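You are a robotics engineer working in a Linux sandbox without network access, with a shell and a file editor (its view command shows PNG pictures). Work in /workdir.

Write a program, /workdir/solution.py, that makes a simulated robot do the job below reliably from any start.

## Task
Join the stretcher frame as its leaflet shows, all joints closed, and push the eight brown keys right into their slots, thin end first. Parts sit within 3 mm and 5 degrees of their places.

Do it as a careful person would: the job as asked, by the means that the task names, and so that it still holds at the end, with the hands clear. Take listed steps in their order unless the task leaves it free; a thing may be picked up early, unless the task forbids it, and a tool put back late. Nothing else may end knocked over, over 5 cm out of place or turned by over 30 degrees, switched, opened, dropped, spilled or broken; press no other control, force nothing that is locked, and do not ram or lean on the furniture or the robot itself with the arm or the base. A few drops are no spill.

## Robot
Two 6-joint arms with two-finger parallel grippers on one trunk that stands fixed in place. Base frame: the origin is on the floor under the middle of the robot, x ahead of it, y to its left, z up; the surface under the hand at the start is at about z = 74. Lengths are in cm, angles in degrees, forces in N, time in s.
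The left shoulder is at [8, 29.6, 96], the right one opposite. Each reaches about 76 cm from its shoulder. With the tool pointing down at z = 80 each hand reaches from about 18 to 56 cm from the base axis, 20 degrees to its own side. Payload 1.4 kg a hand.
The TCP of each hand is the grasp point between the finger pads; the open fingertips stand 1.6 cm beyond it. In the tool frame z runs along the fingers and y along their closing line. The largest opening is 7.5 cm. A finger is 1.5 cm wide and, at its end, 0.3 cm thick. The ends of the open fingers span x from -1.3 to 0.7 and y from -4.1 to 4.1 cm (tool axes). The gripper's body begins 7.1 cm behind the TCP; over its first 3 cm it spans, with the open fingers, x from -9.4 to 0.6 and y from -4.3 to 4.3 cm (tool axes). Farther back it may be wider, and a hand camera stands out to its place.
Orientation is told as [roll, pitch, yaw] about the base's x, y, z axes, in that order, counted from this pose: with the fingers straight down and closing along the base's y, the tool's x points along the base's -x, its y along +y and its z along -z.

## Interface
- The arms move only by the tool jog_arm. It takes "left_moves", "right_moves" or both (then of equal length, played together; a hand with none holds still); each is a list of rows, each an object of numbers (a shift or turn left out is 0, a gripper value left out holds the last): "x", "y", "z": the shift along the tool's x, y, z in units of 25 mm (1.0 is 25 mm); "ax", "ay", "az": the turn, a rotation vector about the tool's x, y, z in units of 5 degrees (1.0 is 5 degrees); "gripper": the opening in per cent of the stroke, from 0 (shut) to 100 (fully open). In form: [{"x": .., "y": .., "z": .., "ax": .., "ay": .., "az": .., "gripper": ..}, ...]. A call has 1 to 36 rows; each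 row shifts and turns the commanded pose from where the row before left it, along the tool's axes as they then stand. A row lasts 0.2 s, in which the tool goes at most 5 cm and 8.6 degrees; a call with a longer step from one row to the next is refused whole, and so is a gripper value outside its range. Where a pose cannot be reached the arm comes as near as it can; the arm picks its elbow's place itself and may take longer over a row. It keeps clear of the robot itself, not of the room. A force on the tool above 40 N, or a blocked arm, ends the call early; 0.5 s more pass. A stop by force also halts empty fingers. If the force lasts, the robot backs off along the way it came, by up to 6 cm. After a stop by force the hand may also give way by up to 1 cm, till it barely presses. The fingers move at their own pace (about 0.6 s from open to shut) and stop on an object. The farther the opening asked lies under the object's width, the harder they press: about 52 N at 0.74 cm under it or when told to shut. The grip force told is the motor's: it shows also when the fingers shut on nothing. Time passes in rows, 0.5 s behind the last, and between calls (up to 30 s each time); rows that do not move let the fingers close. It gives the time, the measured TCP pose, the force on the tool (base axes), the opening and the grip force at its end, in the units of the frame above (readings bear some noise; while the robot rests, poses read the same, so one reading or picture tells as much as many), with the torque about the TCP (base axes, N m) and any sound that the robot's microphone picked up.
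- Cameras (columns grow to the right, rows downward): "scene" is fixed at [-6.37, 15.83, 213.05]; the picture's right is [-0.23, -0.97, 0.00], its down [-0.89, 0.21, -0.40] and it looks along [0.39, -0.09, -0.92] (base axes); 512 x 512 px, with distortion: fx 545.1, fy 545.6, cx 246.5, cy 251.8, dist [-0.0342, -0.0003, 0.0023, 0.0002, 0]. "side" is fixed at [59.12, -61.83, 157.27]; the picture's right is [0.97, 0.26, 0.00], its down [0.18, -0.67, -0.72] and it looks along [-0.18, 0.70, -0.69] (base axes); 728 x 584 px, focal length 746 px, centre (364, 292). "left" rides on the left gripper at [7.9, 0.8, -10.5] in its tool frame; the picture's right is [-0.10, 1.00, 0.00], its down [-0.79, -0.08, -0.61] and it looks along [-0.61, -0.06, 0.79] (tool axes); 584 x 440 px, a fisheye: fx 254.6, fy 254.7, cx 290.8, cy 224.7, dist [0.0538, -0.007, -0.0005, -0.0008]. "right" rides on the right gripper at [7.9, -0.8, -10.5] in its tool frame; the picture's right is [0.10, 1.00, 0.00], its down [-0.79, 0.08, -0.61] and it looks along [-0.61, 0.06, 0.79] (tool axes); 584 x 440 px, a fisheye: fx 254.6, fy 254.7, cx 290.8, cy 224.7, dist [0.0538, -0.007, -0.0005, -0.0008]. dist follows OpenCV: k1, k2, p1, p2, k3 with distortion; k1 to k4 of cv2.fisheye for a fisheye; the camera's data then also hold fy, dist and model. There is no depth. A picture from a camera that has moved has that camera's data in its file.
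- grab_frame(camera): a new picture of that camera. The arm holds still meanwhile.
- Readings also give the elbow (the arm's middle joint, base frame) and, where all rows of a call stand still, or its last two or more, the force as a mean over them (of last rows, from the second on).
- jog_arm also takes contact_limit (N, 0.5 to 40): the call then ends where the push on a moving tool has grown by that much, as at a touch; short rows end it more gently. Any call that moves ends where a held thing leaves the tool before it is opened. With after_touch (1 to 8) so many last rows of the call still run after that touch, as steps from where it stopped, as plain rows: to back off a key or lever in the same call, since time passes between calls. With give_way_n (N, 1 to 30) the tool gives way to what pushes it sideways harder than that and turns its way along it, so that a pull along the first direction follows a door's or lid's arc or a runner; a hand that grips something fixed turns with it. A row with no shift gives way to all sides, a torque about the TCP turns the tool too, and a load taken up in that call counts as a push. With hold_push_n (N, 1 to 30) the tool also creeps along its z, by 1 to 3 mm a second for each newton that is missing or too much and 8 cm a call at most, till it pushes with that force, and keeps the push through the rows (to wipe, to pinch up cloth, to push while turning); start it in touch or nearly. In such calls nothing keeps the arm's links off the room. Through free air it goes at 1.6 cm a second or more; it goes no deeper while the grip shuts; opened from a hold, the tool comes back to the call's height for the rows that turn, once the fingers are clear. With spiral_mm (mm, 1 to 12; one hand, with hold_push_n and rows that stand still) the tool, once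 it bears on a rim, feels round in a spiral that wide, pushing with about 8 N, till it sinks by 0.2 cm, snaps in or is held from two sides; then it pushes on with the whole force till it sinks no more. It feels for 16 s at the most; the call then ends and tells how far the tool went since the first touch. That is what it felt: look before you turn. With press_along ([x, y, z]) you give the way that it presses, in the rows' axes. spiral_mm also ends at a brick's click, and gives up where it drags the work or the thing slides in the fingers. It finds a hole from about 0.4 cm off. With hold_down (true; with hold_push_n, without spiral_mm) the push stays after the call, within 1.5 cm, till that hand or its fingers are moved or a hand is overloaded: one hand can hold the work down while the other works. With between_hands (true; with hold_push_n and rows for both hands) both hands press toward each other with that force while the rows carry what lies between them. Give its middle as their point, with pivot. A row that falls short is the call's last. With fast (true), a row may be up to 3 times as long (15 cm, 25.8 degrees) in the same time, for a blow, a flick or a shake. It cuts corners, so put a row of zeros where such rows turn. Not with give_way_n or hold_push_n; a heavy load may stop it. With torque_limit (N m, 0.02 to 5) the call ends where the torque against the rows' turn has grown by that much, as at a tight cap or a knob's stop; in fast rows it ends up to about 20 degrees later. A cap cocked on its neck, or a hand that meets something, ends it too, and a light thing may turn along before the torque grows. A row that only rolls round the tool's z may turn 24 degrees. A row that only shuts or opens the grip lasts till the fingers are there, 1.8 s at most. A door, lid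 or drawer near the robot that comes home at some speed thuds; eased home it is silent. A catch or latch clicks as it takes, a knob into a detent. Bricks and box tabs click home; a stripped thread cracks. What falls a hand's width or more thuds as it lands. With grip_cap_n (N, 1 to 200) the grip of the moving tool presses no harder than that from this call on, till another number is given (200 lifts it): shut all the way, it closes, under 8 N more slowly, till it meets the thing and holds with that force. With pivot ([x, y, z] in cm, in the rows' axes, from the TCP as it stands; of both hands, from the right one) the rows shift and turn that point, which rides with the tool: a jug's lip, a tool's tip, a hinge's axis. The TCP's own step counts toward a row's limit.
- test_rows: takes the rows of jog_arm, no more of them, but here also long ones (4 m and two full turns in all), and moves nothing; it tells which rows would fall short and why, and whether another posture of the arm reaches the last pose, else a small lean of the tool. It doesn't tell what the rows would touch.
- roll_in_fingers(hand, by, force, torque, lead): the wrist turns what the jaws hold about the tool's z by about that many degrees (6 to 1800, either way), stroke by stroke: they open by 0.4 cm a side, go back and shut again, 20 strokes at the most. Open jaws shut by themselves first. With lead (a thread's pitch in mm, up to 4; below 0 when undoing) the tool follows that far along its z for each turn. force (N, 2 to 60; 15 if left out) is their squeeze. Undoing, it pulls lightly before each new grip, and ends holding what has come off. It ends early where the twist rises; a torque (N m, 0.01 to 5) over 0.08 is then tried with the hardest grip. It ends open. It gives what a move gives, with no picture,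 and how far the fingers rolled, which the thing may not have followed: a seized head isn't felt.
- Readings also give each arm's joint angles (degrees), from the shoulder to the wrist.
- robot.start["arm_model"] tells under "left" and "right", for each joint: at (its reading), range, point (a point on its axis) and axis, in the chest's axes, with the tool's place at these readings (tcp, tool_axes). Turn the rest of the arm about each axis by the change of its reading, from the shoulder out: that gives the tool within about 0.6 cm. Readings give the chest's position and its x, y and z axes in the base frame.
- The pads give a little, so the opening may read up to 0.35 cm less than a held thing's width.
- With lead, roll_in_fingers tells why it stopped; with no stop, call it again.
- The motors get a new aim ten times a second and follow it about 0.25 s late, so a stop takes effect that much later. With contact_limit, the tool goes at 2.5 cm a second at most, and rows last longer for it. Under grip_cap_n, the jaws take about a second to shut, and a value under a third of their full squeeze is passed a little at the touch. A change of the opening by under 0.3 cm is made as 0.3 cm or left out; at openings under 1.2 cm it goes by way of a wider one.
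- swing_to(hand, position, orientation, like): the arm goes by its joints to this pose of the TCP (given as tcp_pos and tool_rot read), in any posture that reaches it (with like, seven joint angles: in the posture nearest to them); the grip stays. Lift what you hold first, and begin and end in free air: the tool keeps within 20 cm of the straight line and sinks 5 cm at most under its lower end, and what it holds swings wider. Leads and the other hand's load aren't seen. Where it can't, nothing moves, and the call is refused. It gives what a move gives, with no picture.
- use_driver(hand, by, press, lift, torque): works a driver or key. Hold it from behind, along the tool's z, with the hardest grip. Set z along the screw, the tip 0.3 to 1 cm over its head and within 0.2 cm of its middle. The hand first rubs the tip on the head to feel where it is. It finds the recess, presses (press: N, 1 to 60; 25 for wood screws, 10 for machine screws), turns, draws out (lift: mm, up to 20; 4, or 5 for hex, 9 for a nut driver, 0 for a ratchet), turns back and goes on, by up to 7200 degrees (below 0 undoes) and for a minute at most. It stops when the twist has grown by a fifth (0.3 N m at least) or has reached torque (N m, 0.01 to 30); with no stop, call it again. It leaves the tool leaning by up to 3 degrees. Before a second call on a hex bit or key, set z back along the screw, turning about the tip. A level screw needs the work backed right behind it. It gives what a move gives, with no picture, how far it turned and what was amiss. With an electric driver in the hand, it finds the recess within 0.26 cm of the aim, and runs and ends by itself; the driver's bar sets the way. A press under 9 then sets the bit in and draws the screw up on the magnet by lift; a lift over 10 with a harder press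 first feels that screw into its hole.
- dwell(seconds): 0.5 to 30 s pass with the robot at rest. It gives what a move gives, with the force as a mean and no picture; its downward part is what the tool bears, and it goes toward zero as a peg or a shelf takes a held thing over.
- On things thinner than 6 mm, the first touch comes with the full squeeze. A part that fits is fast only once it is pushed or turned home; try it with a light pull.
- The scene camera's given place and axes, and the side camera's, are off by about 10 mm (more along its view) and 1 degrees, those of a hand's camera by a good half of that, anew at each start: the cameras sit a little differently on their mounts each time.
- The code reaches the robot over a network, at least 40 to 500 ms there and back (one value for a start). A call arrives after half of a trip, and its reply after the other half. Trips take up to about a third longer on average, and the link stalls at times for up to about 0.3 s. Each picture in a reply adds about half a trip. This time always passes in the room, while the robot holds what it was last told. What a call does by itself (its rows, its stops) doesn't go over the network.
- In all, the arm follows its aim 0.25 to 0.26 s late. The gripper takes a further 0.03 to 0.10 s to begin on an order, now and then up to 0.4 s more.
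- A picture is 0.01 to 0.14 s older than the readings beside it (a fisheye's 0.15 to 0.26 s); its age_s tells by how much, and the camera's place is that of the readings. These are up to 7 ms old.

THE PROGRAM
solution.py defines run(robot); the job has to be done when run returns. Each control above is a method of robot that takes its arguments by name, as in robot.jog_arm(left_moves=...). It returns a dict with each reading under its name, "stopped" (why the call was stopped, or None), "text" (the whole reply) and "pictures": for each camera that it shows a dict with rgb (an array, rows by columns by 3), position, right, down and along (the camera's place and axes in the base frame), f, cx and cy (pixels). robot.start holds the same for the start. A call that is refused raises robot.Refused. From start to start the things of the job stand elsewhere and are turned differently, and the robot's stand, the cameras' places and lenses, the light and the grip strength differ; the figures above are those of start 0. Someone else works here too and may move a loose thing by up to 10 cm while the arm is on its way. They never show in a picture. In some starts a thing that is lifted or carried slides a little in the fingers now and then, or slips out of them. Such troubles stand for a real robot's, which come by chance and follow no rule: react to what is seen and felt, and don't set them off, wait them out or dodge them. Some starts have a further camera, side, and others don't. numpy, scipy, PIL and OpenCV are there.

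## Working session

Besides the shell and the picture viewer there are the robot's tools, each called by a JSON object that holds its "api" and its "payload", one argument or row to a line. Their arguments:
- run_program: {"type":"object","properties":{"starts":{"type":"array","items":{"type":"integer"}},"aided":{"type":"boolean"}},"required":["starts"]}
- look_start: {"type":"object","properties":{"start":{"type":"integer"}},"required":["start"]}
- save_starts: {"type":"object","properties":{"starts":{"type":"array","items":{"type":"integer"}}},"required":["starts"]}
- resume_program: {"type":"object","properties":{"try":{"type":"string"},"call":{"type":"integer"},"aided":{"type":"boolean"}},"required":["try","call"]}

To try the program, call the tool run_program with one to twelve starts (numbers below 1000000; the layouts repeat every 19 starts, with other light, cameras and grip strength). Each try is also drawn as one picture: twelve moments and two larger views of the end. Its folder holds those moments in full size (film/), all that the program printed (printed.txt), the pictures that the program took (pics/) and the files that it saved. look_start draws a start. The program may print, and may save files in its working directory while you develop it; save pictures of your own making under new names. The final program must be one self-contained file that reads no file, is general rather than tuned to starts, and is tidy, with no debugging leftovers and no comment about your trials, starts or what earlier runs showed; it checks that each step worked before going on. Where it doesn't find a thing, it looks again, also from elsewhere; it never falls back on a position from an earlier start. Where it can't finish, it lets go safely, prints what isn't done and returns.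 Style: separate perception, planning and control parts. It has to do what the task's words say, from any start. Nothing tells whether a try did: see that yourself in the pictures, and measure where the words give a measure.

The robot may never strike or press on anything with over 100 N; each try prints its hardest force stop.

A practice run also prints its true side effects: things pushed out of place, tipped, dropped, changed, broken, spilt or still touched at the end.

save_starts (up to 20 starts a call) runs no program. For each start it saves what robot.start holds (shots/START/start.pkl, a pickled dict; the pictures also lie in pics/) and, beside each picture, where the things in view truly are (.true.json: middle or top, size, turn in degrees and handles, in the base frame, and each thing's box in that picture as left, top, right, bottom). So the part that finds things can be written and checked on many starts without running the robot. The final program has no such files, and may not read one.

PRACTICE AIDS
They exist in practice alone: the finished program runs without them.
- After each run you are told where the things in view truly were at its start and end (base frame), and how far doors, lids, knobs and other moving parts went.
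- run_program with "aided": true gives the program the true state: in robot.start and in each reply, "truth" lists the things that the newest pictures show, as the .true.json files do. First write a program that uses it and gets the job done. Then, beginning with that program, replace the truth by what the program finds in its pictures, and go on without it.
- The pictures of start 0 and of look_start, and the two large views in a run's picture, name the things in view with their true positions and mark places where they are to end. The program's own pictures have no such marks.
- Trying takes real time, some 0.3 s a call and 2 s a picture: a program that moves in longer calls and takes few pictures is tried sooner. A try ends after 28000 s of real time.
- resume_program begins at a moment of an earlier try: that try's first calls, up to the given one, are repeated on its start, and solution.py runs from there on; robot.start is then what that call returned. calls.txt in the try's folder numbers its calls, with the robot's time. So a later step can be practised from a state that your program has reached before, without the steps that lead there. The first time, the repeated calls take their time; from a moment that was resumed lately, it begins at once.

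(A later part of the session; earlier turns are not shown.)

{"api": "run_program", "payload": {
  "starts": [0,3,14,2],
  "aided": true
}}

```text
start 0: the program ran to its end; ended at 1149 s after 744 calls; force stops 0; side effects: none; picture: runs/028_start0/film.png
truly, at the start (base frame, cm): stamped stretcher bar middle [63.6, 36.6, 75.7], turned -105.0 degrees; long stretcher bar middle [31.4, 15.6, 75.7], turned 93.0 degrees; short stretcher bar middle [50.4, 9.7, 75.7], turned 176.0 degrees; short stretcher bar middle [48.7, 46.9, 75.7], turned -33.0 degrees; cross brace middle [45.0, 23.0, 75.7], turned 84.0 degrees; canvas key middle [39.1, -7.5, 75.9], turned -177.0 degrees; canvas key middle [39.5, -15.5, 75.9], turned -177.0 degrees; canvas key middle [44.3, -7.2, 75.9], turned -177.0 degrees; canvas key middle [44.7, -15.2, 75.9], turned -177.0 degrees; canvas key middle [49.5, -7.0, 75.9], turned -177.0 degrees; canvas key middle [49.9, -14.9, 75.9], turned -177.0 degrees; canvas key middle [54.6, -6.7, 75.9], turned -177.0 degrees; canvas key middle [55.0, -14.7, 75.9], turned -177.0 degrees; paint box middle [48.8, -42.0, 75.3], turned -90.0 degrees; green small tube middle [49.4, -35.4, 75.4], turned -90.0 degrees; yellow small tube middle [49.4, -48.6, 75.4], turned 90.0 degrees
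truly, at the end (base frame, cm): stamped stretcher bar middle [43.9, 14.9, 75.7], turned -138.0 degrees; long stretcher bar middle [32.2, 29.1, 75.7], turned 37.0 degrees; short stretcher bar middle [24.6, 9.1, 75.7], turned 40.0 degrees; short stretcher bar middle [52.2, 33.7, 75.7], turned -141.0 degrees; cross brace middle [38.4, 21.5, 75.7], turned -140.0 degrees; canvas key middle [44.0, 34.4, 75.6], turned 15.0 degrees; canvas key middle [39.5, -15.5, 75.9], turned -177.0 degrees; canvas key middle [22.8, 19.8, 75.7], turned 37.0 degrees; canvas key middle [44.7, -15.2, 75.9], turned -177.0 degrees; canvas key middle [32.9, 7.5, 75.7], turned -139.0 degrees; canvas key middle [49.9, -14.9, 75.9], turned -177.0 degrees; canvas key middle [52.6, 24.9, 75.7], turned -138.0 degrees; canvas key middle [55.0, -14.7, 75.9], turned -177.0 degrees; dipper cup middle [34.0, 61.5, 75.7], turned 90.0 degrees; dipper cup middle [42.0, 61.5, 75.7], turned 90.0 degrees; head rail middle [34.0, 73.5, 74.6], turned -90.0 degrees
Stopped: a part can't be found
Not done: the frame is not joined, and the keys are not in.

start 3: the program ran to its end; ended at 1350 s after 799 calls; force stops 0; side effects: none; picture: runs/028_start3/film.png
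truly, at the start (base frame, cm): stamped stretcher bar middle [54.6, 14.2, 75.7], turned -89.0 degrees; long stretcher bar middle [25.6, 5.6, 75.7], turned 88.0 degrees; short stretcher bar middle [39.2, 13.3, 75.7], turned 83.0 degrees; short stretcher bar middle [34.6, 39.1, 75.7], turned -111.0 degrees; cross brace middle [55.2, 39.6, 75.7], turned -93.0 degrees; canvas key middle [36.1, -10.6, 75.9], turned 177.0 degrees; canvas key middle [35.7, -18.6, 75.9], turned 177.0 degrees; canvas key middle [41.3, -10.9, 75.9], turned 177.0 degrees; canvas key middle [40.9, -18.9, 75.9], turned 177.0 degrees; canvas key middle [46.5, -11.2, 75.9], turned 177.0 degrees; canvas key middle [46.1, -19.2, 75.9], turned 177.0 degrees; canvas key middle [51.7, -11.5, 75.9], turned 177.0 degrees; canvas key middle [51.3, -19.5, 75.9], turned 177.0 degrees; paint box middle [43.8, -47.0, 75.3], turned -90.0 degrees; green small tube middle [44.4, -40.4, 75.4], turned -90.0 degrees; yellow small tube middle [44.4, -53.6, 75.4], turned 90.0 degrees
truly, at the end (base frame, cm): stamped stretcher bar middle [48.3, 17.4, 75.7], turned -89.0 degrees; long stretcher bar middle [31.5, 17.0, 75.7], turned 91.0 degrees; short stretcher bar middle [40.4, -1.2, 75.7], turned 92.0 degrees; short stretcher bar middle [39.4, 35.6, 75.7], turned -89.0 degrees; cross brace middle [39.9, 17.2, 75.7], turned -89.0 degrees; canvas key middle [33.6, 3.9, 75.7], turned 87.0 degrees; canvas key middle [37.1, 0.4, 75.7], turned -179.0 degrees; canvas key middle [46.2, 30.6, 75.7], turned -88.0 degrees; canvas key middle [43.5, 0.6, 75.7], turned -178.0 degrees; canvas key middle [46.9, 4.2, 75.7], turned -88.0 degrees; canvas key middle [46.1, -19.2, 75.9], turned 177.0 degrees; canvas key middle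 [32.9, 30.3, 75.7], turned 91.0 degrees; canvas key middle [51.3, -19.5, 75.9], turned 177.0 degrees; dipper cup middle [29.0, 56.5, 75.7], turned 90.0 degrees; dipper cup middle [37.0, 56.5, 75.7], turned 90.0 degrees; star knob middle [36.5, 65.0, 74.7], turned 90.0 degrees
Not done: 4 of the keys are not right in.

start 14: the program ran to its end; ended at 925 s after 635 calls; force stops 2, the hardest at 42 N; side effects: none; picture: runs/028_start14/film.png
truly, at the start (base frame, cm): stamped stretcher bar middle [62.6, 10.1, 75.7], turned -92.0 degrees; long stretcher bar middle [31.0, 9.9, 75.7], turned 92.0 degrees; short stretcher bar middle [47.4, -0.1, 75.7], turned 63.0 degrees; short stretcher bar middle [45.4, 30.0, 75.7], turned 121.0 degrees; cross brace middle [48.4, 19.1, 75.7], turned -100.0 degrees; canvas key middle [39.8, -18.7, 75.9], turned -174.0 degrees; canvas key middle [40.7, -26.7, 75.9], turned -174.0 degrees; canvas key middle [45.0, -18.2, 75.9], turned -174.0 degrees; canvas key middle [45.9, -26.1, 75.9], turned -174.0 degrees; canvas key middle [50.2, -17.6, 75.9], turned -174.0 degrees; canvas key middle [51.1, -25.5, 75.9], turned -174.0 degrees; canvas key middle [55.3, -17.0, 75.9], turned -174.0 degrees; canvas key middle [56.2, -24.9, 75.9], turned -174.0 degrees; key rest middle [48.1, -22.3, 74.8], turned -84.0 degrees; green small tube middle [49.4, -45.4, 75.4], turned -90.0 degrees; black small tube middle [54.6, -45.4, 75.4], turned -90.0 degrees
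truly, at the end (base frame, cm): stamped stretcher bar middle [55.0, 23.7, 75.7], turned -86.0 degrees; long stretcher bar middle [38.2, 22.6, 75.7], turned 94.0 degrees; short stretcher bar middle [47.9, 4.8, 75.7], turned 94.0 degrees; short stretcher bar middle [45.3, 41.5, 75.7], turned -86.0 degrees; cross brace middle [46.6, 23.2, 75.7], turned -86.0 degrees; canvas key middle [39.8, -18.7, 75.9], turned -174.0 degrees; canvas key middle [40.7, -26.7, 75.9], turned -174.0 degrees; canvas key middle [45.0, -18.2, 75.9], turned -174.0 degrees; canvas key middle [45.9, -26.1, 75.9], turned -174.0 degrees; canvas key middle [43.5, -11.9, 74.2], turned -152.0 degrees; canvas key middle [51.1, -25.5, 75.9], turned -174.0 degrees; canvas key middle [52.3, 36.8, 75.7], turned -86.0 degrees; canvas key middle [56.2, -24.9, 75.9], turned -174.0 degrees; key rest middle [48.1, -22.3, 74.8], turned -84.0 degrees; dipper cup middle [34.0, 51.5, 75.7], turned 90.0 degrees; head rail middle [34.0, 63.5, 74.6], turned -90.0 degrees
Stopped: right hand out of reach, approached as far as the arm can
Not done: 7 of the keys are not right in.

start 2: the program ran to its end; ended at 357 s after 147 calls; force stops 0; side effects: frame front on the floor; picture: runs/028_start2/film.png
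truly, at the start (base frame, cm): stamped stretcher bar middle [61.9, 2.1, 75.7], turned -91.0 degrees; long stretcher bar middle [34.0, 1.1, 75.7], turned 90.0 degrees; short stretcher bar middle [48.1, -5.4, 75.7], turned 64.0 degrees; short stretcher bar middle [43.1, 34.0, 75.7], turned 103.0 degrees; cross brace middle [64.7, 32.3, 75.7], turned 132.0 degrees; canvas key middle [39.5, -25.9, 75.9], turned -178.0 degrees; canvas key middle [39.7, -33.9, 75.9], turned -178.0 degrees; canvas key middle [44.7, -25.7, 75.9], turned -178.0 degrees; canvas key middle [44.9, -33.7, 75.9], turned -178.0 degrees; canvas key middle [49.9, -25.6, 75.9], turned -178.0 degrees; canvas key middle [50.1, -33.5, 75.9], turned -178.0 degrees; canvas key middle [55.1, -25.4, 75.9], turned -178.0 degrees; canvas key middle [55.3, -33.4, 75.9], turned -178.0 degrees; key rest middle [47.4, -30.1, 74.8], turned -88.0 degrees; green small tube middle [49.4, -50.4, 75.4], turned -90.0 degrees; black small tube middle [54.6, -50.4, 75.4], turned -90.0 degrees
truly, at the end (base frame, cm): stamped stretcher bar middle [52.0, 31.3, 78.5], turned 53.0 degrees; long stretcher bar middle [27.4, 16.8, 1.6], turned 87.0 degrees; short stretcher bar middle [40.3, -5.8, 75.7], turned 86.0 degrees; short stretcher bar middle [61.8, 37.8, 76.1], turned 126.0 degrees; cross brace middle [64.7, 32.3, 75.7], turned 132.0 degrees; canvas key middle [39.5, -25.9, 75.9], turned -178.0 degrees; canvas key middle [39.7, -33.9, 75.9], turned -178.0 degrees; canvas key middle [44.7, -25.7, 75.9], turned -178.0 degrees; canvas key middle [44.9, -33.7, 75.9], turned -178.0 degrees; canvas key middle [49.9, -25.6, 75.9], turned -178.0 degrees; canvas key middle [50.1, -33.5, 75.9], turned -178.0 degrees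; canvas key middle [55.1, -25.4, 75.9], turned -178.0 degrees; canvas key middle [55.3, -33.4, 75.9], turned -178.0 degrees; dipper cup middle [34.0, 46.5, 75.7], turned 90.0 degrees; head rail middle [34.0, 58.5, 74.6], turned -90.0 degrees; star knob middle [41.5, 55.0, 74.7], turned 90.0 degrees
Stopped: a part can't be found
Not done: the frame is not joined, and the keys are not in.
```

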